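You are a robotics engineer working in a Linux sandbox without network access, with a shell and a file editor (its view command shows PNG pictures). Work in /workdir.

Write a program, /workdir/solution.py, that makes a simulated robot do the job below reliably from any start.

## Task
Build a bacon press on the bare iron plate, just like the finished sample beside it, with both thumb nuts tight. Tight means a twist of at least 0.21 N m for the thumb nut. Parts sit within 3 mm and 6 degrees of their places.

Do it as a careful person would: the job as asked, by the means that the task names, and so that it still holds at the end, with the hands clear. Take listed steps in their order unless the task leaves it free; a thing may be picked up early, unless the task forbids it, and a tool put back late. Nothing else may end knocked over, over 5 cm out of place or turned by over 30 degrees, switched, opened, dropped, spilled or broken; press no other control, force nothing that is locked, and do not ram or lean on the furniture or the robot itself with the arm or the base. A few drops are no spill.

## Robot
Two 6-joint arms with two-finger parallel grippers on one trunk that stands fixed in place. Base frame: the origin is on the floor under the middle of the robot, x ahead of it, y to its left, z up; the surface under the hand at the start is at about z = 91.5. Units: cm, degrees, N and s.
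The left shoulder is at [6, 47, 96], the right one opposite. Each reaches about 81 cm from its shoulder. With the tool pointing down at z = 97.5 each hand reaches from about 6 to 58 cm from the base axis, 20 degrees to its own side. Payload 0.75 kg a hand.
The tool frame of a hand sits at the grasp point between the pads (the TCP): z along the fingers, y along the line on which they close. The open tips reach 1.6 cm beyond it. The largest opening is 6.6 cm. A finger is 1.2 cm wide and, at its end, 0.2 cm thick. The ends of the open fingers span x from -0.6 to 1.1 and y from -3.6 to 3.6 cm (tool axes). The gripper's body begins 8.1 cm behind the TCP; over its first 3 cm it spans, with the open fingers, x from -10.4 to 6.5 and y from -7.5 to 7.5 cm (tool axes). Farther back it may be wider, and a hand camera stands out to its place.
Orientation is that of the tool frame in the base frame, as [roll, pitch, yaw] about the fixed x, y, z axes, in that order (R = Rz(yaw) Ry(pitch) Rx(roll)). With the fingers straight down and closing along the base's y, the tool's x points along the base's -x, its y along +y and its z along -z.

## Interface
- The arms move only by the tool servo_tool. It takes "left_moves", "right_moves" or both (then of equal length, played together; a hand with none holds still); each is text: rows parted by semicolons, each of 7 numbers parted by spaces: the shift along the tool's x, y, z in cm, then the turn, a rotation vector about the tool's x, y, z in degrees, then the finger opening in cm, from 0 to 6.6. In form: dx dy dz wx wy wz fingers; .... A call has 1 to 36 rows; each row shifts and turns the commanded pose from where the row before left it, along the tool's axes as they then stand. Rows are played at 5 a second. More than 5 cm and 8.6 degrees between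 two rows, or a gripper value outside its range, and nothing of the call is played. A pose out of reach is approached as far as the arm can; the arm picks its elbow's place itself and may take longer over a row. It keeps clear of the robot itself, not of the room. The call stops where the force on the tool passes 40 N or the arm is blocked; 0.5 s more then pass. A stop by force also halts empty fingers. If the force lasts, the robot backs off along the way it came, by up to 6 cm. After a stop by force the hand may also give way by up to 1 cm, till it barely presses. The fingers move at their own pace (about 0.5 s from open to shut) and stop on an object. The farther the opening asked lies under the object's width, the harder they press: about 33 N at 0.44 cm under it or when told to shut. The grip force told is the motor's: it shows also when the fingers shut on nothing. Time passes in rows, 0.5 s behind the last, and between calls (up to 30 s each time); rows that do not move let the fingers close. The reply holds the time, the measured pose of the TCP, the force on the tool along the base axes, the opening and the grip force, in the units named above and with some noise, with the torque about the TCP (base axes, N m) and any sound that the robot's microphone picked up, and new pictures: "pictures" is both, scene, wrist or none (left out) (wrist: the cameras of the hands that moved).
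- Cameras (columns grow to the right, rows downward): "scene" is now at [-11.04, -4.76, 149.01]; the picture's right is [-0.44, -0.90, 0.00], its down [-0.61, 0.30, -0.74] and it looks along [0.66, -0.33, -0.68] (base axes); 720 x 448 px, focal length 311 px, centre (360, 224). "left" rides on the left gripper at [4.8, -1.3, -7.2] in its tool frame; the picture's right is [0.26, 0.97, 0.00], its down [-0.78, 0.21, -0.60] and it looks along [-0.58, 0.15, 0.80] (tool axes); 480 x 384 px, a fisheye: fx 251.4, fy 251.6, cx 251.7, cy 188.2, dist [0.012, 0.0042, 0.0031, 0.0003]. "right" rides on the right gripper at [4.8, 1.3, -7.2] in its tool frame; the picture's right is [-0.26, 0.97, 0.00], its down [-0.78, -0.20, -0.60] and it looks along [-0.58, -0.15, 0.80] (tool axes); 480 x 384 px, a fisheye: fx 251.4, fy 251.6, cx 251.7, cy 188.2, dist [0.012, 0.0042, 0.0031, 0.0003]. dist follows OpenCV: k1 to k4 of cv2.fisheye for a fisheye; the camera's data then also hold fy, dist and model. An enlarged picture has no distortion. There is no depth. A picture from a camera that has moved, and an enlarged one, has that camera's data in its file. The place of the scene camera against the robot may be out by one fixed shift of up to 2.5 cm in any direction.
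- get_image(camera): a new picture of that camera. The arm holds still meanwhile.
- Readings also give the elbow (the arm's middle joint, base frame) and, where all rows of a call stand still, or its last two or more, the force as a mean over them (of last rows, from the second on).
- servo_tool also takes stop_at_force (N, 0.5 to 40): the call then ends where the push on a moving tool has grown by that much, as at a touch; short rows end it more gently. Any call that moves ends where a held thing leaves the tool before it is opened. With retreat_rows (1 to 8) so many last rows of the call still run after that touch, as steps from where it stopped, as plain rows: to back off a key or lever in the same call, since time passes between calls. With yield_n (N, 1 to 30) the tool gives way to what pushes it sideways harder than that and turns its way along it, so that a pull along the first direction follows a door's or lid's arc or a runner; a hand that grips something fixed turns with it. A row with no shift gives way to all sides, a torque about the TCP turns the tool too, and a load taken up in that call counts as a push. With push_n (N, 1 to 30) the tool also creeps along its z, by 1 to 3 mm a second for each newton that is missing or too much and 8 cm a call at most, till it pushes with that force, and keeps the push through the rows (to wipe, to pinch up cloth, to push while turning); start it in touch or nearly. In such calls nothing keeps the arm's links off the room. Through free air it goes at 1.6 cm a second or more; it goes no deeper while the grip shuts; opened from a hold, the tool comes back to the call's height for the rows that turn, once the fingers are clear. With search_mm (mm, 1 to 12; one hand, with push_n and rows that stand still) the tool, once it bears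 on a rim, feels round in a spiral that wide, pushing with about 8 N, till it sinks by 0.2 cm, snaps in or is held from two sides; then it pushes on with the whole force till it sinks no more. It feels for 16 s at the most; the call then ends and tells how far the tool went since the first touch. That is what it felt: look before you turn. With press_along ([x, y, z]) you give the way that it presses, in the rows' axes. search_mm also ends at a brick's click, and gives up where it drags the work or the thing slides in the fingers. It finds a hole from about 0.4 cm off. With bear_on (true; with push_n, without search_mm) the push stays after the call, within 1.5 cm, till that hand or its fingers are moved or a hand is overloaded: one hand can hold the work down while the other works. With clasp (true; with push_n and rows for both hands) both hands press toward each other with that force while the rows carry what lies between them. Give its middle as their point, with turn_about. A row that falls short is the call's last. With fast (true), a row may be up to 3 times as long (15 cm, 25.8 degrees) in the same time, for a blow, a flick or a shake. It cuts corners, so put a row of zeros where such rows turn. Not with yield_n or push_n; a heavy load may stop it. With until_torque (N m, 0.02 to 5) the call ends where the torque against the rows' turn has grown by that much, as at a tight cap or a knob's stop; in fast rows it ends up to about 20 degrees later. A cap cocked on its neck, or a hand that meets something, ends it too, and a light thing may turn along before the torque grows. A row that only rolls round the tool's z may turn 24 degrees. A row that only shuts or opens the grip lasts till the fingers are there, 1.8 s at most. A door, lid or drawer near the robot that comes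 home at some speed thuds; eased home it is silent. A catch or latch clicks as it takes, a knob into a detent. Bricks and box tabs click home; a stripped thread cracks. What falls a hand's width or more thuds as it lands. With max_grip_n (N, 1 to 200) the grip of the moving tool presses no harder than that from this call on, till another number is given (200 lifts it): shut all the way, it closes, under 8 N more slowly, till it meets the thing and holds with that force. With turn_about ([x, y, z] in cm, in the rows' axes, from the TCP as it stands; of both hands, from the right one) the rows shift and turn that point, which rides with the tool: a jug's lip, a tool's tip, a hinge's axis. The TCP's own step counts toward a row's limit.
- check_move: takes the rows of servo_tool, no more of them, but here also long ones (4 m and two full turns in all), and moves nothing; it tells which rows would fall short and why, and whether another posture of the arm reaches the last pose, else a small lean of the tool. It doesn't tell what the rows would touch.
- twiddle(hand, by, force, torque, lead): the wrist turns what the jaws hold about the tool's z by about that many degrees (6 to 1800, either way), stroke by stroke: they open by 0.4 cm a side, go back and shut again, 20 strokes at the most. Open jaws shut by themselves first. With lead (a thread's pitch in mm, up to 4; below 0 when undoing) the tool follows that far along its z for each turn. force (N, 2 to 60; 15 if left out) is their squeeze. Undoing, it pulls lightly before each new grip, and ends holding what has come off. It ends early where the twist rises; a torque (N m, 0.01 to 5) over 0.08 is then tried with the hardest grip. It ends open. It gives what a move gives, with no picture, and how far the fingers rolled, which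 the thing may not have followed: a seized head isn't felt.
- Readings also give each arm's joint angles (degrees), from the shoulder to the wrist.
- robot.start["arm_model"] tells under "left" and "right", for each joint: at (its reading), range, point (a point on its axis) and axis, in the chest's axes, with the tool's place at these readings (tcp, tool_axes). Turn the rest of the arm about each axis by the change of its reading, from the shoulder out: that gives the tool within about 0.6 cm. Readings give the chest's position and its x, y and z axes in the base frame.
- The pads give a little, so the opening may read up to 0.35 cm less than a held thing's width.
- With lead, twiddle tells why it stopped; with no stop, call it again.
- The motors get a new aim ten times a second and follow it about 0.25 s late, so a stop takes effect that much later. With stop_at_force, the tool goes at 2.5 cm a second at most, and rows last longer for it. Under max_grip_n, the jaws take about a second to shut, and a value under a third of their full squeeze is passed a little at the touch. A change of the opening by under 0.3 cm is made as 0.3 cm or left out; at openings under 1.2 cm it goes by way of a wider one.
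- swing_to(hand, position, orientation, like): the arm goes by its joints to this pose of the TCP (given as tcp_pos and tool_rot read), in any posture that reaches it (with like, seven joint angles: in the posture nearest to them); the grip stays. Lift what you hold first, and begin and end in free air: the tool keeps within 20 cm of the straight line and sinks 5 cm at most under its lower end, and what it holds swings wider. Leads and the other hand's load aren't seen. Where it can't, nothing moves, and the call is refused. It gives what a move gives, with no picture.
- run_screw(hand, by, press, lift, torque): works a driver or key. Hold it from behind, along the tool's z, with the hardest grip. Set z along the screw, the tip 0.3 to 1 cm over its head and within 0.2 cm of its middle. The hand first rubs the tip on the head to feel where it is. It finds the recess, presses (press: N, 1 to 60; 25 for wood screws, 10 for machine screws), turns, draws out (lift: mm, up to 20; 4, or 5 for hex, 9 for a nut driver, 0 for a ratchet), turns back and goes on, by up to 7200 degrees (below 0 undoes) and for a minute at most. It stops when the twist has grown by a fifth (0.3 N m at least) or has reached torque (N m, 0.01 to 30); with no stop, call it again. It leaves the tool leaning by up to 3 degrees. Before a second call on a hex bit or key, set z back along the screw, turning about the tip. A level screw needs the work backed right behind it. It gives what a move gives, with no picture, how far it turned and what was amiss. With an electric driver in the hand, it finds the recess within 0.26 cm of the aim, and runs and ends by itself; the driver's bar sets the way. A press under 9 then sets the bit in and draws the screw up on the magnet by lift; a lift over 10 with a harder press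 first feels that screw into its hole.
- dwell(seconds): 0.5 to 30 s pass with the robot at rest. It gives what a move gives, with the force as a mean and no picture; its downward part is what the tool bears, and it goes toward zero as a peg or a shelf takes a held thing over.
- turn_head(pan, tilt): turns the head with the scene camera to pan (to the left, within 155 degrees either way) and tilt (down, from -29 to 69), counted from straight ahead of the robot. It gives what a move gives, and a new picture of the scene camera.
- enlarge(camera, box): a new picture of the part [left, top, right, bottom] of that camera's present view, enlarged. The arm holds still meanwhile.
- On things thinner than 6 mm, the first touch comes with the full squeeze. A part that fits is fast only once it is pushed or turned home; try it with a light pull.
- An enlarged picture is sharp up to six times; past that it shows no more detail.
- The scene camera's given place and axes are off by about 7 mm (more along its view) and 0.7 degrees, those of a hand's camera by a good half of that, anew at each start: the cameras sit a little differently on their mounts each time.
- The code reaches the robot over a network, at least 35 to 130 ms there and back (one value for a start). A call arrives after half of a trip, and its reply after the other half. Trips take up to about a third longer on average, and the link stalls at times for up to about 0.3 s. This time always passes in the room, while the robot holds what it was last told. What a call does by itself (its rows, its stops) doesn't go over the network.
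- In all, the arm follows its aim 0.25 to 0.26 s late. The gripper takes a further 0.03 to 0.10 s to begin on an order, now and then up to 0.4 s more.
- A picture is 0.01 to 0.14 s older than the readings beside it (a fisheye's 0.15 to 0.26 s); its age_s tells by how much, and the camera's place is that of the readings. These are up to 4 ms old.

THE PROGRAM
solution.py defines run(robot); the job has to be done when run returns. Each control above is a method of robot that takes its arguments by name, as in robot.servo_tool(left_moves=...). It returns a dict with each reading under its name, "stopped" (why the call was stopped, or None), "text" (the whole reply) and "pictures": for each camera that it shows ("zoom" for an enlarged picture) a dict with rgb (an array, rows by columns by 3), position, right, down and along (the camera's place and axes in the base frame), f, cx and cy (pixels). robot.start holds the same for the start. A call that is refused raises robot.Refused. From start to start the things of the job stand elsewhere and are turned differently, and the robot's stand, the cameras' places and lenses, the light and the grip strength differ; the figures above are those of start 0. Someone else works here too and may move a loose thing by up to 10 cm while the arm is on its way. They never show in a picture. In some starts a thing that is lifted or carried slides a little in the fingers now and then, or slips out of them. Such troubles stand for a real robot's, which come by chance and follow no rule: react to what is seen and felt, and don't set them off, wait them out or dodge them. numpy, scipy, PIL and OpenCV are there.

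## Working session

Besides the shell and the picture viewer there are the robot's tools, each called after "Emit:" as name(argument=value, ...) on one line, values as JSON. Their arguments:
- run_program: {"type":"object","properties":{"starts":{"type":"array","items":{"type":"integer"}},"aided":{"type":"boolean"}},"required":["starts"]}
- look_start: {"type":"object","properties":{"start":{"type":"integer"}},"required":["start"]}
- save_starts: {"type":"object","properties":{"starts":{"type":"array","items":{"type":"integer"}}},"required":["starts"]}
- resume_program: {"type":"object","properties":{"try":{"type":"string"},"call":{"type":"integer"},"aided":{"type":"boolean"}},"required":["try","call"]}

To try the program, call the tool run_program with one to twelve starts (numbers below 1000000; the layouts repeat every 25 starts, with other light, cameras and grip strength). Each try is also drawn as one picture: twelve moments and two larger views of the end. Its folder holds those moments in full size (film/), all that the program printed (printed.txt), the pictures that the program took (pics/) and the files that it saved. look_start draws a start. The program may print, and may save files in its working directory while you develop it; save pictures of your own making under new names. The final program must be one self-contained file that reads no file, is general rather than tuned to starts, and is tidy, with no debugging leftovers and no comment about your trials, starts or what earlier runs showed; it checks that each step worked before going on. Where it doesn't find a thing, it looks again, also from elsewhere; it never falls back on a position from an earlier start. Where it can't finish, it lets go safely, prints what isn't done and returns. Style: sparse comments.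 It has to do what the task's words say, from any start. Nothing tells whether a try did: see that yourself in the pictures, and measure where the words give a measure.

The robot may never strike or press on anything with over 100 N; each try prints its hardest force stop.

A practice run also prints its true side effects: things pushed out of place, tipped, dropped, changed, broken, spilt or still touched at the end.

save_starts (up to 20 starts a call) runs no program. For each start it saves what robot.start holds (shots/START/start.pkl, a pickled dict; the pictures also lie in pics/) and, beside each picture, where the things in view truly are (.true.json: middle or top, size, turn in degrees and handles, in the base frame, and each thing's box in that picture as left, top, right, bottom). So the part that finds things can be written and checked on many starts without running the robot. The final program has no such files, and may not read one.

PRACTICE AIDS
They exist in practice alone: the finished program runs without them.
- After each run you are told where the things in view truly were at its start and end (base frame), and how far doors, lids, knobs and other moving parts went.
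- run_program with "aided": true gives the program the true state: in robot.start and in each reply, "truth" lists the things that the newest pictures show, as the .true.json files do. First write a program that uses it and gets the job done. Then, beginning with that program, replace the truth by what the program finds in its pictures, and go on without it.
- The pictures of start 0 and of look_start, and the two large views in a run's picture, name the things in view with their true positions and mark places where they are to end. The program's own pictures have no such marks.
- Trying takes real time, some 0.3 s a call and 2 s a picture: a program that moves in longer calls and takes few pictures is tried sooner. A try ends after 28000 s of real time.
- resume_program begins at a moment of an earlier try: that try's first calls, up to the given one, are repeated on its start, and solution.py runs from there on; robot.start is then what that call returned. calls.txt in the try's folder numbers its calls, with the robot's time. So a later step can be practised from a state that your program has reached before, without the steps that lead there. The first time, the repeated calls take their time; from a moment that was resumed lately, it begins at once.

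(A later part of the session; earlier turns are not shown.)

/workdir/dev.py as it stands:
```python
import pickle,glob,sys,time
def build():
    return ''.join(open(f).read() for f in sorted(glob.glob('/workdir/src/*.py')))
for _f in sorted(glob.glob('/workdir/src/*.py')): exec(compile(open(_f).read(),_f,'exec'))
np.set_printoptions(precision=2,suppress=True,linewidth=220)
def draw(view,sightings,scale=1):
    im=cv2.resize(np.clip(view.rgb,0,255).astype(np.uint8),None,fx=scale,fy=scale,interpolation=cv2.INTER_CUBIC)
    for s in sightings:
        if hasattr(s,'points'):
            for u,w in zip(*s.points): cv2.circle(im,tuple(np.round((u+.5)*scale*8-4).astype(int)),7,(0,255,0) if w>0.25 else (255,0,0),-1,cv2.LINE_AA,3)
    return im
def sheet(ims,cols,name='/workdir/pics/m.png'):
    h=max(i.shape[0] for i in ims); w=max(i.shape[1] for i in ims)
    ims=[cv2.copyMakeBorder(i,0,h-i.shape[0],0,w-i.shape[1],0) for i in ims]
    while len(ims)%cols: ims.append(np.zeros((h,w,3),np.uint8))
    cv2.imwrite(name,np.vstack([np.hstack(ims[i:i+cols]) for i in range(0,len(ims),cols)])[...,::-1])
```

Emit:
run_program(starts=[38,39,40,43,44,45,46,48], aided=true)

```text
start 38: the program ran to its end; ended at 222 s after 162 calls; force stops 19, the hardest at 40 N; side effects: bp weight is still touched; picture: runs/021_start38/film.png
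truly, at the start (base frame, cm): bacon press plate middle [52.2, -14.0, 96.9], turned -2.0 degrees; press weight middle [46.3, 5.0, 92.1], turned -102.0 degrees; copper heat shield middle [35.8, 2.2, 92.0], turned -107.0 degrees; walnut grip middle [47.2, -33.2, 92.5], turned -76.0 degrees; steel spacer middle [33.3, -41.8, 93.2], turned -22.0 degrees; brass ferrule middle [45.4, -22.5, 92.3], turned -130.0 degrees; steel spacer middle [54.3, -27.1, 93.2], turned 156.0 degrees; brass ferrule middle [34.5, -32.0, 92.3], turned -8.0 degrees; thumb nut middle [39.5, -14.3, 92.2], turned -62.0 degrees; thumb nut middle [40.3, -24.3, 92.2], turned 172.0 degrees
truly, at the end (base frame, cm): bacon press plate middle [45.5, -32.8, 96.9], turned 60.0 degrees; press weight middle [41.8, -0.3, 92.5], turned -104.0 degrees; copper heat shield middle [35.8, 2.2, 92.0], turned -107.0 degrees; walnut grip middle [49.9, -61.6, 92.5], turned -135.0 degrees; steel spacer middle [33.3, -41.8, 93.2], turned -22.0 degrees; brass ferrule middle [31.9, -22.0, 92.3], turned 16.0 degrees; steel spacer middle [38.2, -63.5, 93.2], turned 106.0 degrees; brass ferrule middle [34.5, -32.0, 92.3], turned -8.0 degrees; thumb nut middle [39.5, -14.3, 92.2], turned -62.0 degrees; thumb nut middle [42.0, -57.6, 92.2], turned 150.0 degrees; finished sample press middle [56.5, 2.5, 97.1], turned -90.0 degrees; serving platter middle [78.0, -6.0, 92.9], turned -90.0 degrees
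Setback: r (stopped in row 5 : the force on the tool passed its limit at 40 N (the reading
Setback: r (stopped in row 4 : the force on the tool passed its limit at 40 N (the reading
Setback: r (stopped in row 4 : the force on the tool passed its limit at 40 N (the reading
Setback: r (stopped in row 4 : the force on the tool passed its limit at 40 N (the reading
Setback: r (stopped in row 5 : the force on the tool passed its limit at 40 N (the reading
Setback: r (stopped in row 5 : the force on the tool passed its limit at 40 N (the reading
Giving up: too much has gone wrong
Not done. Parts not mounted: weight, spacer, spacer, shield, ferrule, ferrule, grip, nut,

start 39: the program ran to its end; ended at 1235 s after 927 calls; force stops 12, the hardest at 40 N; side effects: none; picture: runs/021_start39/film.png
truly, at the start (base frame, cm): bacon press plate middle [45.1, -6.9, 96.9], turned -90.0 degrees; press weight middle [42.6, 12.9, 92.1], turned -84.0 degrees; copper heat shield middle [33.5, 16.0, 92.0], turned -86.0 degrees; walnut grip middle [49.3, -24.4, 92.5], turned -74.0 degrees; steel spacer middle [38.9, -18.9, 93.2], turned -168.0 degrees; brass ferrule middle [33.7, -27.8, 92.3], turned 61.0 degrees; steel spacer middle [32.7, 4.5, 93.2], turned -82.0 degrees; brass ferrule middle [59.9, -19.0, 92.3], turned -173.0 degrees; thumb nut middle [36.5, -6.4, 92.2], turned -102.0 degrees; thumb nut middle [33.5, -15.4, 92.2], turned -95.0 degrees
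truly, at the end (base frame, cm): bacon press plate middle [41.5, -26.5, 96.9], turned -85.0 degrees; press weight middle [41.6, -26.4, 93.3], turned -85.0 degrees; copper heat shield middle [41.6, -26.4, 97.0], turned -85.0 degrees; walnut grip middle [41.6, -26.4, 100.1], turned -85.0 degrees; steel spacer middle [42.0, -31.1, 95.6], turned -106.0 degrees; brass ferrule middle [41.9, -31.1, 98.3], turned -47.0 degrees; steel spacer middle [41.1, -21.7, 95.6], turned -104.0 degrees; brass ferrule middle [41.1, -21.8, 98.3], turned -162.0 degrees; thumb nut middle [42.0, -31.1, 101.8], turned -154.0 degrees; thumb nut middle [41.1, -21.8, 101.8], turned -152.0 degrees
Setback: the weight is not where it was.
Setback: r (stopped in row 5 : the force on the tool passed its limit at 40 N (the reading
Setback: r (stopped in row 5 : the force on the tool passed its limit at 40 N (the reading
Setback: r (stopped in row 4 : the force on the tool passed its limit at 40 N (the reading
Setback: r (stopped in row 5 : the force on the tool passed its limit at 40 N (the reading
Setback: r (stopped in row 3 : the force on the tool passed its limit at 40 N (the reading
Giving up: too much has gone wrong
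Not done. Parts not mounted: none. Nuts not tight: 1.

start 40: the program ran to its end; ended at 136 s after 98 calls; force stops 18, the hardest at 40 N; side effects: bp weight is still touched; picture: runs/021_start40/film.png
truly, at the start (base frame, cm): bacon press plate middle [46.4, -12.1, 96.9], turned -90.0 degrees; press weight middle [44.9, 7.7, 92.1], turned -92.0 degrees; copper heat shield middle [35.5, 9.2, 92.0], turned 105.0 degrees; walnut grip middle [59.3, -23.0, 92.5], turned -74.0 degrees; steel spacer middle [42.4, -37.7, 93.2], turned -109.0 degrees; brass ferrule middle [55.4, -7.5, 92.3], turned 61.0 degrees; steel spacer middle [48.9, -41.4, 93.2], turned -26.0 degrees; brass ferrule middle [34.4, -25.0, 92.3], turned -135.0 degrees; thumb nut middle [35.0, -2.3, 92.2], turned -139.0 degrees; thumb nut middle [36.7, -10.7, 92.2], turned -43.0 degrees
truly, at the end (base frame, cm): bacon press plate middle [43.4, -24.3, 96.9], turned -80.0 degrees; press weight middle [43.9, 6.1, 92.1], turned -88.0 degrees; copper heat shield middle [35.5, 9.2, 92.0], turned 105.0 degrees; walnut grip middle [59.3, -23.0, 92.5], turned -74.0 degrees; steel spacer middle [42.4, -37.7, 93.2], turned -109.0 degrees; brass ferrule middle [55.4, -7.5, 92.3], turned 61.0 degrees; steel spacer middle [48.9, -41.4, 93.2], turned -26.0 degrees; brass ferrule middle [41.7, -45.9, 92.3], turned -142.0 degrees; thumb nut middle [35.0, -2.3, 92.2], turned -139.0 degrees; thumb nut middle [36.7, -10.7, 92.2], turned -43.0 degrees; finished sample press middle [56.5, 7.5, 97.1], turned -90.0 degrees; serving platter middle [78.0, -1.0, 92.9], turned -90.0 degrees
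Setback: the ferrule is not where it was.
Setback: r (stopped in row 3 : the force on the tool passed its limit at 40 N (the reading
Setback: r (stopped in row 4 : the force on the tool passed its limit at 40 N (the reading
Setback: r (stopped in row 4 : the force on the tool passed its limit at 40 N (the reading
Setback: r (stopped in row 4 : the force on the tool passed its limit at 40 N (the reading
Setback: r (stopped in row 4 : the force on the tool passed its limit at 40 N (the reading
Giving up: too much has gone wrong
Not done. Parts not mounted: weight, spacer, spacer, shield, ferrule, ferrule, grip, nut,

start 43: the program ran to its end; ended at 1140 s after 808 calls; force stops 0; side effects: none; picture: runs/021_start43/film.png
truly, at the start (base frame, cm): bacon press plate middle [52.1, -8.5, 96.9], turned -89.0 degrees; press weight middle [50.9, 17.2, 92.1], turned 77.0 degrees; copper heat shield middle [41.0, 15.2, 92.0], turned -101.0 degrees; walnut grip middle [62.2, -23.3, 92.5], turned -77.0 degrees; steel spacer middle [46.7, -23.2, 93.2], turned 83.0 degrees; brass ferrule middle [44.8, -37.6, 92.3], turned -161.0 degrees; steel spacer middle [39.0, -36.0, 93.2], turned 155.0 degrees; brass ferrule middle [38.2, -18.5, 92.3], turned -90.0 degrees; thumb nut middle [38.4, -12.6, 92.2], turned 161.0 degrees; thumb nut middle [38.6, -22.9, 92.2], turned 77.0 degrees
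truly, at the end (base frame, cm): bacon press plate middle [47.3, -32.0, 96.9], turned -87.0 degrees; press weight middle [47.4, -31.9, 93.3], turned -87.0 degrees; copper heat shield middle [47.4, -32.1, 97.0], turned 93.0 degrees; walnut grip middle [47.3, -32.1, 100.1], turned -87.0 degrees; steel spacer middle [47.6, -36.6, 95.6], turned 95.0 degrees; brass ferrule middle [47.6, -36.7, 98.3], turned -164.0 degrees; steel spacer middle [47.1, -27.3, 95.6], turned 26.0 degrees; brass ferrule middle [47.1, -27.3, 98.3], turned -137.0 degrees; thumb nut middle [47.6, -36.7, 101.8], turned 94.0 degrees; thumb nut middle [47.1, -27.3, 101.8], turned -87.0 degrees
Setback: the left arm stopped (stopped in row 5 (left hand): the held thing left the tool;
Setback: r (stopped in row 3 : the held thing left the tool; the commanded pose is now the
The press is built and both nuts are tight.

start 44: the program ran to its end; ended at 1302 s after 953 calls; force stops 3, the hardest at 40 N; side effects: none; picture: runs/021_start44/film.png
truly, at the start (base frame, cm): bacon press plate middle [57.0, -5.3, 96.9], turned 6.0 degrees; press weight middle [49.9, 18.8, 92.1], turned -101.0 degrees; copper heat shield middle [39.3, 16.3, 92.0], turned 63.0 degrees; walnut grip middle [56.7, -22.6, 92.5], turned -97.0 degrees; steel spacer middle [38.8, -20.3, 93.2], turned 154.0 degrees; brass ferrule middle [44.5, -21.3, 92.3], turned -106.0 degrees; steel spacer middle [39.5, -11.7, 93.2], turned -164.0 degrees; brass ferrule middle [38.2, -29.4, 92.3], turned -130.0 degrees; thumb nut middle [41.0, 5.2, 92.2], turned 63.0 degrees; thumb nut middle [39.6, -2.1, 92.2], turned 165.0 degrees
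truly, at the end (base frame, cm): bacon press plate middle [46.4, -34.0, 96.9], turned 71.0 degrees; press weight middle [46.5, -34.0, 93.3], turned 72.0 degrees; copper heat shield middle [46.4, -33.9, 97.0], turned 72.0 degrees; walnut grip middle [46.5, -34.0, 100.1], turned 72.0 degrees; steel spacer middle [47.9, -29.6, 95.6], turned 132.0 degrees; brass ferrule middle [44.9, -38.5, 98.3], turned -133.0 degrees; steel spacer middle [44.9, -38.5, 95.6], turned 157.0 degrees; brass ferrule middle [47.9, -29.6, 98.3], turned 177.0 degrees; thumb nut middle [44.9, -38.5, 101.8], turned -9.0 degrees; thumb nut middle [47.9, -29.6, 101.8], turned 98.0 degrees
Setback: r (stopped in row 5 : the force on the tool passed its limit at 40 N (the reading
Setback: r (stopped in row 5 : the force on the tool passed its limit at 40 N (the reading
Setback: r (stopped in row 5 : the force on the tool passed its limit at 40 N (the reading
Setback: the grip does not lie on its seat.
The press is built and both nuts are tight.

start 45: the program ran to its end; ended at 749 s after 577 calls; force stops 11, the hardest at 40 N; side effects: none; picture: runs/021_start45/film.png
truly, at the start (base frame, cm): bacon press plate middle [51.1, -11.8, 96.9], turned 95.0 degrees; press weight middle [44.1, 9.7, 92.1], turned 112.0 degrees; copper heat shield middle [34.2, 5.1, 92.0], turned -100.0 degrees; walnut grip middle [61.1, -23.1, 92.5], turned -98.0 degrees; steel spacer middle [36.4, -33.9, 93.2], turned 59.0 degrees; brass ferrule middle [49.1, -40.7, 92.3], turned -131.0 degrees; steel spacer middle [44.4, -44.2, 93.2], turned -129.0 degrees; brass ferrule middle [32.4, -11.0, 92.3], turned -87.0 degrees; thumb nut middle [35.9, -15.7, 92.2], turned -82.0 degrees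; thumb nut middle [38.4, -5.1, 92.2], turned -8.0 degrees
truly, at the end (base frame, cm): bacon press plate middle [39.4, -23.8, 96.9], turned 79.0 degrees; press weight middle [39.4, -23.7, 93.3], turned -100.0 degrees; copper heat shield middle [39.4, -23.8, 97.0], turned -102.0 degrees; walnut grip middle [41.9, -41.4, 92.5], turned -179.0 degrees; steel spacer middle [40.3, -19.2, 95.6], turned 74.0 degrees; brass ferrule middle [38.5, -28.5, 98.3], turned -114.0 degrees; steel spacer middle [38.5, -28.4, 95.6], turned -104.0 degrees; brass ferrule middle [40.2, -19.2, 98.3], turned -104.0 degrees; thumb nut middle [53.8, -34.0, 92.2], turned -114.0 degrees; thumb nut middle [37.8, -5.2, 92.2], turned -16.0 degrees
Setback: r (stopped in row 4 : the force on the tool passed its limit at 40 N (the reading
Setback: r (stopped in row 4 : the force on the tool passed its limit at 40 N (the reading
Setback: r (stopped in row 5 : the force on the tool passed its limit at 40 N (the reading
Setback: r (stopped in row 4 : the force on the tool passed its limit at 40 N (the reading
Setback: r (stopped in row 5 : the force on the tool passed its limit at 40 N (the reading
Setback: r (stopped in row 4 : the force on the tool passed its limit at 40 N (the reading
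Giving up: too much has gone wrong
Not done. Parts not mounted: grip, nut, nut. Nuts not tight: 2.

start 46: the program ran to its end; ended at 120 s after 82 calls; force stops 19, the hardest at 40 N; side effects: bp weight is still touched; picture: runs/021_start46/film.png
truly, at the start (base frame, cm): bacon press plate middle [46.9, -16.9, 96.9], turned -81.0 degrees; press weight middle [46.0, 5.5, 92.1], turned -98.0 degrees; copper heat shield middle [35.8, 4.8, 92.0], turned -98.0 degrees; walnut grip middle [50.3, -35.6, 92.5], turned -118.0 degrees; steel spacer middle [36.4, -19.3, 93.2], turned 161.0 degrees; brass ferrule middle [39.5, -35.4, 92.3], turned -44.0 degrees; steel spacer middle [58.4, -22.7, 93.2], turned -47.0 degrees; brass ferrule middle [37.9, -30.7, 92.3], turned -95.0 degrees; thumb nut middle [35.0, -12.3, 92.2], turned -169.0 degrees; thumb nut middle [35.6, -25.4, 92.2], turned -145.0 degrees
truly, at the end (base frame, cm): bacon press plate middle [48.6, -33.9, 96.9], turned -81.0 degrees; press weight middle [37.9, -2.6, 94.2], turned -106.0 degrees; copper heat shield middle [35.8, 4.8, 92.0], turned -98.0 degrees; walnut grip middle [51.1, -53.3, 92.5], turned 1.0 degrees; steel spacer middle [36.4, -19.3, 93.2], turned 161.0 degrees; brass ferrule middle [39.5, -35.4, 92.3], turned -44.0 degrees; steel spacer middle [58.4, -22.7, 93.2], turned -47.0 degrees; brass ferrule middle [37.9, -30.7, 92.3], turned -95.0 degrees; thumb nut middle [35.0, -12.3, 92.2], turned -169.0 degrees; thumb nut middle [35.6, -25.4, 92.2], turned -145.0 degrees; finished sample press middle [56.5, 2.5, 97.1], turned -90.0 degrees; serving platter middle [78.0, -6.0, 92.9], turned -90.0 degrees
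Setback: r (stopped in row 3 : the force on the tool passed its limit at 40 N (the reading
Setback: r (stopped in row 6 : the force on the tool passed its limit at 40 N (the reading
Setback: r (stopped in row 6 : the force on the tool passed its limit at 40 N (the reading
Setback: r (stopped in row 6 : the force on the tool passed its limit at 40 N (the reading
Setback: r (stopped in row 6 : the force on the tool passed its limit at 40 N (the reading
Setback: r (stopped in row 6 : the force on the tool passed its limit at 40 N (the reading
Giving up: too much has gone wrong
Not done. Parts not mounted: weight, spacer, spacer, shield, ferrule, ferrule, grip, nut,

start 48: the program ran to its end; ended at 1380 s after 1020 calls; force stops 5, the hardest at 40 N; side effects: none; picture: runs/021_start48/film.png
truly, at the start (base frame, cm): bacon press plate middle [52.0, -7.1, 96.9], turned -2.0 degrees; press weight middle [44.6, 15.4, 92.1], turned -65.0 degrees; copper heat shield middle [35.5, 19.7, 92.0], turned -86.0 degrees; walnut grip middle [43.0, -24.6, 92.5], turned -94.0 degrees; steel spacer middle [53.8, -17.6, 93.2], turned 43.0 degrees; brass ferrule middle [32.8, -22.4, 92.3], turned -67.0 degrees; steel spacer middle [39.4, -14.8, 93.2], turned 98.0 degrees; brass ferrule middle [38.0, -34.8, 92.3], turned 28.0 degrees; thumb nut middle [41.1, 4.7, 92.2], turned 51.0 degrees; thumb nut middle [38.1, -4.2, 92.2], turned 71.0 degrees; finished sample press middle [56.5, 17.5, 97.1], turned -90.0 degrees
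truly, at the end (base frame, cm): bacon press plate middle [41.7, -27.8, 96.9], turned 48.0 degrees; press weight middle [41.8, -27.7, 93.3], turned 47.0 degrees; copper heat shield middle [41.8, -27.8, 97.0], turned -132.0 degrees; walnut grip middle [41.8, -27.8, 100.1], turned -133.0 degrees; steel spacer middle [44.9, -24.3, 95.6], turned -142.0 degrees; brass ferrule middle [44.9, -24.3, 98.3], turned -80.0 degrees; steel spacer middle [38.5, -31.2, 95.6], turned 133.0 degrees; brass ferrule middle [38.5, -31.3, 98.3], turned 28.0 degrees; thumb nut middle [38.5, -31.2, 101.8], turned -10.0 degrees; thumb nut middle [44.9, -24.3, 101.8], turned -67.0 degrees
Setback: r (stopped in row 7 : the held thing left the tool; the commanded pose is now the
Setback: r (stopped in row 4 : the force on the tool passed its limit at 40 N (the reading
Setback: r (stopped in row 4 : the force on the tool passed its limit at 40 N (the reading
Setback: r (stopped in row 4 : the force on the tool passed its limit at 40 N (the reading
Setback: r (stopped in row 5 : the force on the tool passed its limit at 40 N (the reading
Setback: r (stopped in row 5 : the force on the tool passed its limit at 40 N (the reading
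The press is built and both nuts are tight.
```

```bash
cd /workdir && wc -l src/*.py && cat harness.py && cat t13.py t16.py t17.py
```

```text
  227 src/a_geom.py
  162 src/b_vision.py
   82 src/c_belief.py
  259 src/d_arm.py
  127 src/e_survey.py
  204 src/f_watch.py
  238 src/g_plan.py
  227 src/h_build.py
  236 src/i_build.py
 1762 total
# development wrapper: logs, overlays, truth comparisons, checkpoints
import dev, pickle, time, os, traceback, copy
from dev import *
class S: n=0; clock=0; truth={}; out=None; last=None; depth=0; t0=time.time(); B=None; pics=True; dir='.'
def say(*a):
    print('%4d %5.1f'%(S.n,S.clock),' '*S.depth+' '.join(str(x) for x in a),file=S.out,flush=True)
def enc(r):
    r=dict(r); r['pictures']={c:{**p,'rgb':cv2.imencode('.png',p['rgb'])[1]} for c,p in r.get('pictures',{}).items()}; return r
def dec(r):
    r=dict(r); r['pictures']={c:{**p,'rgb':cv2.imdecode(p['rgb'],1)} for c,p in r.get('pictures',{}).items()}; return r
def load(d):
    f=open(d+'/log.pk','rb'); L=[]
    while True:
        try: L.append(pickle.load(f))
        except EOFError: return L
def note(r):
    S.clock=r.get('clock',S.clock); S.last=r
    if r.get('truth'): S.truth=r['truth']
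class Log:
    def __init__(s,robot):
        s.r=robot; s.start=robot.start; s.Refused=robot.Refused; s.f=open('log.pk','wb'); pickle.dump((S.n,'start',{},enc(robot.start)),s.f); note(robot.start)
    def __getattr__(s,n):
        def f(**k):
            r=getattr(s.r,n)(**k); S.n+=1; pickle.dump((S.n,n,k,enc(r)),s.f); s.f.flush(); note(r)
            if r.get('stopped'): say('STOPPED',r['stopped'])
            for key in r:
                if 'sound' in key or 'heard' in key: say('SOUND',key,r[key])
            return r
        return f
class Replay:
    class Refused(Exception): pass
    def __init__(s,d):
        s.L={x[0]:x for x in load(d)}; s.start=dec(s.L[min(s.L)][3])
    def __getattr__(s,n):
        def f(**k):
            S.n+=1
            if S.n not in s.L or s.L[S.n][1]!=n: raise SystemExit('replay diverged at %d: %s'%(S.n,n))
            r=dec(s.L[S.n][3]); note(r); return r
        return f
def err(thing):
    T=thing.locate(); c=[t for t in S.truth if thing.name in t['name']]
    if not c: return ''
    t=min(c,key=lambda t:np.linalg.norm(np.array(t['centre'][:2])-T[:2,3]))
    m=apply(T,[0,0,t['size'][2]/2])
    return 'true %s err %s%s tilt %s/%.1f'%(np.array(t['centre']),m-t['centre'],'' if thing.shape.round else ' yaw %.1f'%(wrap(yaw_of(T)-t['yaw']*DEG,np.pi)/DEG),t['tilt'],np.arccos(min(1,T[2,2]))/DEG)
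def short(x):
    if isinstance(x,Arm): return x.side
    if isinstance(x,Thing): return x.kind+(str(x.xy.round(1)) if x.known else '?')
    if isinstance(x,np.ndarray) and x.shape==(4,4): return 'T%s'%x[:3,3].round(2)
    if isinstance(x,(list,tuple)): return '('+','.join(short(y) for y in x[:7])+')'
    if isinstance(x,(float,np.floating)): return '%.2f'%x
    if callable(x): return 'f'
    return str(x)
def trace(cls,name,ret=False):
    f=getattr(cls,name)
    def g(self,*a,**k):
        if not ret: say(name,*[short(x) for x in a])
        S.depth+=1; t=time.process_time()
        try: r=f(self,*a,**k)
        finally: S.depth-=1
        if ret: say(name,short(a[0]) if a else '','->',short(r),'%.1fs'%(time.process_time()-t))
        return r
    setattr(cls,name,g)
for n in 'calibrate take put_down fetch_plate thread mount run_down let_go recover scout pull lower examine find_on_stud'.split():
    if hasattr(Builder,n): trace(Builder,n)
for n in 'plan_mount plan_relay plan_righting hop inspect tighten'.split(): trace(Builder,n,True)
_init=Sighting.__init__
def init(self,*a,**k): _init(self,*a,**k); S.sighting=self
Sighting.__init__=init
_sight=Watcher.sight
def sight(self,arm,view,thing,*a,**k):
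    _,T,cov=self.expect(arm,thing); r=_sight(self,arm,view,thing,*a,**k); s=S.sighting; d=between(T,s.T); _,T2,_=self.expect(arm,thing); e=between(T,T2)
    if s.score>0 or not a: say('see',thing.kind,'OK' if r else 'FAIL','%.2f %.2f'%(s.score,s.seen),'sd',np.sqrt(np.diag(cov)[:3]),'d',e[:3],(e[3:]/DEG).round(1),err(thing))
    if S.pics and s.score>0: cv2.imwrite(S.dir+'/s%04d_%s.jpg'%(S.n,thing.kind),draw(view,[s])[...,::-1])
    return r
Watcher.sight=sight
_fing=Watcher.look_at_fingers
def fing(self,arm):
    r=_fing(self,arm); d=between(arm.told_mount,self.belief.value[arm.mount]); say('fingers %.2f'%S.sighting.score,arm.told_mount[:3,:3]@d[:3],d[3:]/DEG); return r
Watcher.look_at_fingers=fing
_search=Watcher.search
def search(self,view,things,*a,**k):
    t=time.process_time(); r=_search(self,view,things,*a,**k)
    say('survey %.1fs real %d'%(time.process_time()-t,time.time()-S.t0),' '.join(short(t) for t in things))
    say('  offsets',*[self.belief.value[a.offsets]/DEG for a in self.arms],'scene',between(self.told_head,self.belief.value['scene'])[:3],'plate',err(self.plate) if self.plate.known else '')
    im=np.clip(view.rgb,0,255).astype(np.uint8); im[~view.unclaimed]=im[~view.unclaimed]*[.7,1,.7]
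    if S.pics: cv2.imwrite(S.dir+'/o%04d.jpg'%S.n,im[...,::-1])
    return r
Watcher.search=search
_follow=Arm.follow
def follow(self,path,*a,**k):
    try: return _follow(self,path,*a,**k)
    finally:
        T=self.locate(); say('go',self.side[0],len(path),T[:3,3],'miss',(T-self.locate(q=path[-1]))[:3,3],((self.q-path[-1])/DEG).round(1),'F',np.array(S.last.get(self.side+'_force',0)).round(0),'w',self.width)
Arm.follow=follow
_grip=Arm.grip
def grip(self,o,*a,**k):
    p=self.locate()[:3,3]; r=_grip(self,o,*a,**k); say('grip',o,'w',self.width,S.last.get(self.side+'_grasp_force'),'moved',self.locate()[:3,3]-p); return r
Arm.grip=grip
_print=print
dev.print=lambda *a: (say('PRINT',*a),S.said.append(1),len(S.said)>6 and 'Setback' in a[0] or _print(str(a[0]).replace('the right arm stopped','r').replace('(right hand)','')[:90]))
S.said=[]
def checkpoint(B):
    keep=B.robot,B.overview
    B.robot=B.right.robot=B.left.robot=B.overview=None
    pickle.dump((S.n,B),open(S.dir+'/ck%04d.pk'%S.n,'wb'))
    B.robot,B.overview=keep; B.right.robot=B.left.robot=B.robot
def restore(f,robot):
    S.n,B=pickle.load(open(f,'rb')); B.robot=B.right.robot=B.left.robot=robot
    if not hasattr(B,'sought'):
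        B.sought,B.setbacks,B.troubled,B.sample=[],0,False,B.things[1]
        for t in B.things+list(B.tips.values()): t.name=t.kind; t.doubtful=not t.known; t.__dict__.pop('shape',None)
    B.troubled=False
    return B
_survey=Watcher.survey
def survey(self): checkpoint(self); return _survey(self)
Watcher.survey=survey
def main(robot,ck=None,body=None):
    S.out=open('dev.txt','w')
    if ck: S.n=int(ck[-7:-3])
    robot=Log(robot); B=restore(ck,robot) if ck else Builder(robot)
    try:
        if body: body(B)
        else:
            try: B.work()
            except Hopeless as e: dev.print('Giving up: %s'%e)
            B.finish()
    except Exception:
        say(traceback.format_exc()); print(traceback.format_exc()[-160:])
    say('end real %d'%(time.time()-S.t0))
def offline(d,ck=None,body=None):
    S.out=sys.stdout; S.dir='/workdir/pics/off'; os.makedirs(S.dir,exist_ok=True); robot=Replay(d)
    B=restore(d+'/ck%04d.pk'%ck,robot) if ck else Builder(robot); S.B=B
    body(B) if body else B.work()
_roll=Arm.roll
def roll(self,*a,**k):
    r=_roll(self,*a,**k); say('roll %.1f order %.1f twist %.2f'%(self.q[5]/DEG,self.order[5]/DEG,self.twist),self.locate()[:3,3],'w',self.width,[(t['centre'],t['yaw'],t['tilt']) for t in S.truth if ('nut' in t['name'] or 'plate' in t['name']) and t['centre'][2]>96]); return r
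Arm.roll=roll

_identify=Watcher.identify
def identify(self,arm,part):
    S.fits=[]; _i=Sighting.__init__
    def i2(s,view,shape,*a,**k): _i(s,view,shape,*a,**k); S.fits.append((next(k for k in SHAPES if SHAPES[k] is shape),s,view))
    Sighting.__init__=i2
    try: return _identify(self,arm,part)
    finally:
        Sighting.__init__=_i; best={}
        for k,s,v in S.fits[:-1]:
            if k not in best or s.score>best[k].score: best[k]=s
        say('IDENT',part.kind,{k:'%.2f/%.2f'%(s.score,s.seen) for k,s in best.items()},err(part))
Watcher.identify=identify
_held=Handler.see_held
def held(self,arm,pushed=False):
    z=arm.held.locate()[2,3]-TABLE; r=_held(self,arm,pushed)
    if pushed: say('FELT',arm.held.kind,'%.2f seen %.2f'%(z,self.level(arm.held)))
    return r
Handler.see_held=held
from harness import *
d=sys.argv[1]
L={x[0]:x for x in load(d)}
for n in map(int,sys.argv[2:]):
    _,name,k,r=L[n]; print(n,name,len(next(iter(k.values())).split(';')) if name=='servo_tool' else '',r['text'].split('\n')[0][:330],'|',r.get('right_joint angles'),r.get('right_elbow'),[ (k,r[k]) for k in r if k not in L[0][3] and k not in('truth',)][:3])
print(L[0][3]['arm_model']['right']['range'])
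from harness import *
import pickle
out={}
for d in sys.argv[1:]:
    L=load(d); 
    class R: start=dec(L[0][3])
    b=Belief(); arms={s:Arm(R,s,b) for s in ('right','left')}; rec=[]
    for n,name,k,r in L[1:]:
        if name!='servo_tool': continue
        s='right' if 'right_moves' in k else 'left'; a=arms[s]; q0=a.q; a.read(r); q=a.q
        T=a.forward(q); J=np.stack([np.r_[(a.forward(q+e)-T)[:3,3]/100,unrot(a.forward(q+e)[:3,:3]@T[:3,:3].T)] for e in 1e-5*np.eye(6)],1)/1e-5
        w=np.r_[r[s+'_force'],r[s+'_ft_torque']]
        laden=abs(a.width-5.17)<0.1 and r[s+'_grasp_force']>5
        rec.append(np.r_[n,s=='left',laden,bool(r['stopped']),q,q-q0,J.T@w,w,T[:3,3]])
    out[d]=np.array(rec)
pickle.dump(out,open('tau.pk','wb'))
import pickle,numpy as np
np.set_printoptions(precision=1,suppress=True,linewidth=200)
o=pickle.load(open('tau.pk','rb')); D=np.pi/180
for d,R in o.items():
    t=open(d+'/dev.txt').read().split('\n'); ns={int(l[:4]) for l in t if 'STOPPED' in l and 'force on the tool' in l}
    print(d[5:],' '.join('%s%d/%d'%('W' if x[2] else 'u',x[6]/D-x[12]/D,x[30]-91.5) for x in R if int(x[0]) in ns))
A=np.vstack([v for v in o.values() if len(v)]); A=A[A[:,3]==0]
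F=np.linalg.norm(A[:,22:25],axis=1); Fr=A[:,22]*np.cos(A[:,4])+A[:,23]*np.sin(A[:,4])
for laden in (0,1):
    for lo in range(34,90,4):
        m=(A[:,2]==laden)&(A[:,6]/D>=lo)&(A[:,6]/D<lo+4)
        if m.sum(): print(laden,lo,m.sum(),'in',np.sort(F[m&(Fr>8)])[-4:],'out',np.sort(F[m&(Fr<-8)])[-4:])
```

```bash
cd /workdir && cat src/d_arm.py
```

```text
# ---------------------------------------------------------------- arms

JOINTS = [0, 1, 3, 4, 5, 6]
STICKING = np.array([[-0.12, 0, -0.3, -0.12, -0.35, -0.15], [0.12, 0.15, 0.65, 0.12, 0.15, 0.15]]) * DEG
SAG = 0.048 * DEG  # what the shoulder needs on top of that to lift the arm, for each cm of reach
SPARED = np.array([0, 0.6, 0, 0.3, 0, 0]) * DEG  # smaller moves of these joints are left to the others
LADEN = np.array([[0, 0, -0.6, 0, 0, 0], [0, -0.15, -0.7, 0, 0, 0]]) * DEG  # more lead for carrying the weight
# Elbow angles, without and with the weight: near full stretch the joints' friction reads as a large force.
STRAIGHTEST, STRAINED, AT_EASE = np.array([[38, 43], [34, 56], [51, 67]]) * DEG


def about_y(a):
    return np.array([[np.cos(a), 0, np.sin(a)], [0, 1, 0], [-np.sin(a), 0, np.cos(a)]])


def about_z(a):
    return np.array([[np.cos(a), -np.sin(a), 0], [np.sin(a), np.cos(a), 0], [0, 0, 1]])


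class Arm:
    """One arm. q is what the motors read, order is what they were told, locate() is where the tool truly is."""

    def __init__(self, robot, side, belief):
        self.robot, self.side, self.belief = robot, side, belief
        start, model = robot.start, robot.start['arm_model'][side]
        points, angles = np.array(model['point']), np.array(model['at']) * DEG
        self.shoulder = points[1] + start['chest position']
        upper = about_z(-heading(points[5] - points[1])) @ (points[3] - points[1])
        self.bend = np.arctan2(upper[0], upper[2]) - angles[1]
        self.upper, self.fore, self.hand = np.linalg.norm([upper, points[5] - points[3], model['tcp'] - points[5]], axis=1)
        self.ends = (np.array(model['range'])[JOINTS] + [1.5, -1.5]) * DEG
        self.limits = self.ends + np.array([3.5, -3.5]) * DEG
        self.limits[2:5] = [STRAIGHTEST[0], self.limits[2, 1]], [-80 * DEG, 80 * DEG], [20 * DEG, self.limits[4, 1]]
        self.read(start)
        self.order, self.opening = self.q.copy(), min(self.width, 6.6)
        self.learnt = np.zeros((2, 6))
        self.held, self.origin, self.calibrated = None, None, False
        self.home = pose(self.shoulder + [24, 0, 23], facing(0))

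        self.lens = View(start['pictures'][side])
        self.mount, self.offsets, self.base = ((side, name) for name in ('mount', 'offsets', 'base'))
        self.told_mount = inv(self.forward(self.q)) @ camera_pose(start['pictures'][side])
        belief.reset(self.mount, self.told_mount, [0.4] * 3 + [0.3 * DEG] * 3)
        belief.reset(self.offsets, np.zeros(6), np.array([1, 1, 1, 2.5, 2.5, 3]) * DEG)
        belief.reset(self.base, pose(), [0.2, 0.2, 0.3] + [0.05 * DEG] * 3)

    def forward(self, q):
        turn, fore = about_z(q[0]), about_y(q[1] + q[2])
        wrist = self.shoulder + turn @ (self.upper * about_y(q[1] + self.bend)[:, 2] + self.fore * fore[:, 2])
        R = turn @ fore @ about_z(q[3]) @ about_y(q[4]) @ about_z(q[5])
        return pose(wrist + self.hand * R[:, 2], R)

    def backward(self, T):
        w = T[:3, 3] - self.hand * T[:3, 2] - self.shoulder
        d, pitch = np.linalg.norm(w), np.arctan2(np.hypot(w[0], w[1]), w[2])
        above, below = (np.arccos(np.clip((a * a + d * d - b * b) / (2 * a * d), -1, 1))
                        for a, b in ((self.upper, self.fore), (self.fore, self.upper)))
        R = (about_z(heading(w)) @ about_y(pitch + below)).T @ T[:3, :3]
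        return np.array([heading(w), pitch - above - self.bend, above + below + self.bend,
                         heading(R[:, 2]), np.arccos(np.clip(R[2, 2], -1, 1)), np.arctan2(R[2, 1], -R[2, 0])])

    def locate(self, values=None, q=None):
        values = values or self.belief.value
        return values[self.base] @ self.forward((self.q if q is None else q) + values[self.offsets])

    def camera(self, values=None):
        return self.locate(values) @ (values or self.belief.value)[self.mount]

    def joints_for(self, T):
        return wrap(self.backward(inv(self.belief.value[self.base]) @ T) - self.belief.value[self.offsets])

    def reaches(self, T, spare=0.0, laden=False):
        q, spare = self.joints_for(T), spare * DEG * np.array([0, 0, 1, 1, 1, 2])
        within = np.all((q > self.limits[:, 0] + spare) & (q < self.limits[:, 1] - spare))
        return bool(within) and not (laden and q[2] < STRAIGHTEST[1])

    def radius(self, xy):
        return np.linalg.norm(np.asarray(xy)[..., :2] - self.shoulder[:2], axis=-1)

    def outward(self, xy):
        return heading(np.asarray(xy)[:2] - self.shoulder[:2])

    @property
    def laden(self):
        return bool(self.held) and self.held.kind == 'weight'

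    @property
    def holds(self):
        return bool(self.held) and self.width > self.held.shape.width - 0.5

    def raised(self, T, level, laden=False):
        """The pose lifted to a level over the table, and drawn in or straightened so that elbow and wrist are at ease."""
        rise, load = max(0.0, TABLE + level - T[2, 3]), int(laden or self.laden)
        elbow = np.clip(self.joints_for(T)[2] + 1.5 * DEG * rise, STRAIGHTEST[load], AT_EASE[load])
        inward = -np.r_[unit(self.outward(T[:3, 3] - self.hand * T[:3, 2])), 0]
        T = shifted(T, UP * rise)
        for _ in range(300):
            q = self.joints_for(T)
            if q[4] > self.limits[4, 1]:
                T = pose(T[:3, 3], rot(np.cross(UP, inward) * DEG) @ T[:3, :3])
            elif q[2] < elbow - 1e-6 and self.radius(T[:3, 3]) > 20:
                T = shifted(T, 0.25 * inward)
            else:
                break
        return T

    def read(self, reply):
        R = Rotation.from_euler('xyz', reply[self.side + '_tool_rot'], degrees=True).as_matrix()
        self.q = self.backward(pose(reply[self.side + '_tcp_pos'], R))
        self.width = reply[self.side + '_gripper_width']
        self.twist = -float(np.dot(reply[self.side + '_ft_torque'], R[:, 2]))

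    def picture(self, box=None):
        if box is None:
            picture = self.robot.get_image(camera=self.side)['pictures'][self.side]
        else:
            picture = self.robot.enlarge(camera=self.side, box=[int(v) for v in box])['pictures']['zoom']
        self.q = self.backward(camera_pose(picture) @ inv(self.told_mount))
        return picture

    def rows_between(self, a, b):
        twist = between(self.forward(a), self.forward(b))
        rolls_only = np.allclose(a[:5], b[:5])
        if np.linalg.norm(twist[:3]) < 4.95 and np.linalg.norm(twist[3:]) < (23.9 if rolls_only else 8.5) * DEG:
            return [np.r_[twist[:3], twist[3:] / DEG, self.opening]]
        return self.rows_between(a, (a + b) / 2) + self.rows_between((a + b) / 2, b)

    def play(self, orders, **options):
        """Sends joint orders as rows. Returns why the arm stopped early, if it did."""
        orders, before = [np.clip(order, *self.ends.T) for order in orders], self.q
        rows = [row for a, b in zip([self.order] + orders, orders) for row in self.rows_between(a, b)]
        for i in range(0, len(rows), 36):
            text = ';'.join(' '.join('%.4f' % v for v in row) for row in rows[i:i + 36])
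            reply = self.robot.servo_tool(**{self.side + '_moves': text}, **options)
            self.read(reply)
            stopped = reply['stopped'] or 'out of reach' in reply['text'] and 'out of reach'
            if stopped:
                break
        stopped = stopped or np.abs(self.q - orders[-1]).max() > 9 * DEG and 'far from its aim'
        self.order = self.q if stopped else orders[-1]
        posture = np.abs(self.q - before)[:5].max()
        self.belief.loosen(self.offsets, np.full(6, 0.1 * DEG) * np.sqrt(posture))
        return stopped

    def band(self, q):
        """How far ahead each joint must be ordered to move down (first row) or up (second row)."""
        band = STICKING + self.learnt + LADEN * self.laden
        band[0, 1] -= SAG * (1.3 if self.laden else 1) * self.radius(self.forward(q)[:3, 3])
        return band

    def in_turns(self, path, least):
        """The path, each position with the joints that rest there.

        Where the elbow is straighter than least, it takes turns with the shoulder instead of working against it."""
        def strained(ends):
            return np.prod((ends[1] - ends[0])[1:3]) < 0 and min(ends[0][2], ends[1][2]) < least

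        for hard, run in groupby(zip([self.q] + path, path), strained):
            run = list(run)
            if not hard:
                yield from ((q, []) for _, q in run)
                continue
            a, b = run[0][0], run[-1][1]
            middle = (a + b) / 2
            R, wrist = self.forward(middle)[:3, :3], pose((0, 0, -self.hand))
            middle[1:3] = np.minimum(a, b)[1:3]
            corner = self.backward(pose((self.forward(middle) @ wrist)[:3, 3], R) @ inv(wrist))
            shares = np.r_[np.sin(np.linspace(0, np.pi / 2, len(run) + 2)[1:]) ** 2, 1]
            for start, end in ((a, corner), (corner, b)):
                yield from ((start + (end - start) * t, [1 + np.abs(end - start)[1:3].argmin()]) for t in shares)

    def follow(self, path, learn=True, press=False, quick=False):
        """Goes through joint positions, ordering each joint as far ahead as its friction needs."""
        lead, way, run = self.order - self.q, np.zeros(6, int), np.zeros(6)
        orders, last = [], self.q
        for q, resting in self.in_turns(path, STRAINED[int(self.laden)] + 10 * DEG * quick):
            moves = np.abs(q - last) > 0.03 * DEG
            turn = np.where(moves, np.sign(q - last), way).astype(int)
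            run = np.where(turn == way, run, 0) + np.where(moves, np.abs(q - last), 0)
            way, last = turn, np.where(moves, q, last)
            lead = np.where(way == 0, lead, self.band(q)[(way + 1) // 2, range(6)])
            lead[resting] = self.band(q).mean(0)[resting]
            if press:
                lead[1] = max(lead[1], self.band(q)[:, 1].mean())
            orders.append(q + lead)
        stopped = self.play(orders + orders[-1:])
        if stopped:
            raise Setback('the %s arm stopped (%s)' % (self.side, stopped))
        if learn:
            miss = np.clip(path[-1] - self.q, -1.5 * DEG, 1.5 * DEG) * (way != 0)
            self.learnt += 0.5 * miss * np.where(np.array([way < 0, way > 0]), 1, 0.7 * (run > 1.5 * DEG))
            middle, spread = self.learnt.mean(0), np.diff(self.learnt, axis=0) / 2
            self.learnt = middle + np.array([[-1], [1]]) * np.clip(spread, *np.outer([-0.1, 0.3], [1, 3, 2, 1, 1, 1]) * DEG)

    def pace(self, a, b, stride):
        """Joint positions on the way from a to b, about a stride of the tool apart."""
        poses = [self.forward(a + (b - a) * t) for t in np.linspace(0, 1, 7)]
        steps = np.array([between(A, B) for A, B in zip(poses, poses[1:])])
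        count = 6 * max(np.linalg.norm(steps[:, :3], axis=1).max() / stride,
                        np.linalg.norm(steps[:, 3:], axis=1).max() / (7.5 * DEG))
        return list(np.linspace(a, b, int(np.ceil(count - 0.02)) + 1)[1:])

    def slide(self, T, stride=1.5, **options):
        """Moves the tool in a straight line."""
        A = self.locate()
        twist = between(A, T)
        count = int(max(1, np.ceil(np.linalg.norm(twist[:3]) / stride), np.ceil(np.linalg.norm(twist[3:]) / (6 * DEG))))
        poses = [A @ step(twist * t) for t in np.linspace(0, 1, count + 1)[1:]]
        if not self.reaches(T, -3):
            raise Setback('a move is out of the %s arm\'s reach' % self.side)
        self.follow([self.joints_for(P) for P in poses], **options)

    def lift(self, rise, stride=1.5):
        """Goes straight up, or up and inward where the arm is too short for that."""
        T = shifted(self.locate(), rise * UP)
        if self.reaches(T, -3, self.laden):
            self.slide(T, stride)
        else:
            self.follow(self.pace(self.q, self.joints_for(self.raised(self.locate(), T[2, 3] - TABLE)), stride), quick=True)

    def inch(self, T, point):
        """A short, exact move. Returns by how much the given point of the tool misses its place."""
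        q = self.joints_for(T)
        spared = np.abs(q - self.q) < SPARED
        at = pose(point)
        J = np.stack([between(T @ at, self.locate(q=q + e) @ at) for e in 1e-4 * np.eye(6)], 1) / 1e-4
        J = J / np.array([0.02, 0.02, 0.04, 0.5 * DEG, 0.5 * DEG, 0.15 * DEG])[:, None]
        q[~spared] += np.linalg.lstsq(J[:, ~spared], J[:, spared] @ (q - self.q)[spared], rcond=None)[0]
        q[spared] = self.q[spared]
        self.follow(self.pace(self.q, q, 0.4) or [q])
        return apply(self.locate(), point) - apply(T, point)

    def settle(self, T, point, across, along=0.25):
        """Inches up to T. Returns how far too high the point stays, as when the hand stands on something."""
        learnt = self.learnt.copy()
        for _ in range(4):
            miss = self.inch(T, point)
            if np.hypot(*miss[:2]) < across and abs(miss[2]) < along:
                break
        if miss[2] > along:
            self.learnt = learnt
            self.relax()
        return miss[2]

    def roll(self, angle, stride, **options):
        """Turns the last joint alone. Returns why it stopped early, if it did."""
        count = int(np.ceil(abs(angle - self.order[5]) / stride))
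        return self.play([np.r_[self.order[:5], a] for a in np.linspace(self.order[5], angle, count + 1)[1:]], **options)

    def relax(self):
        """Takes the strain off the joints, so that the arm stays put when it lets go."""
        order = self.q + self.band(self.q).mean(0)
        self.play([order, order])

    def grip(self, opening):
        self.opening = opening
        self.play([self.order])
```

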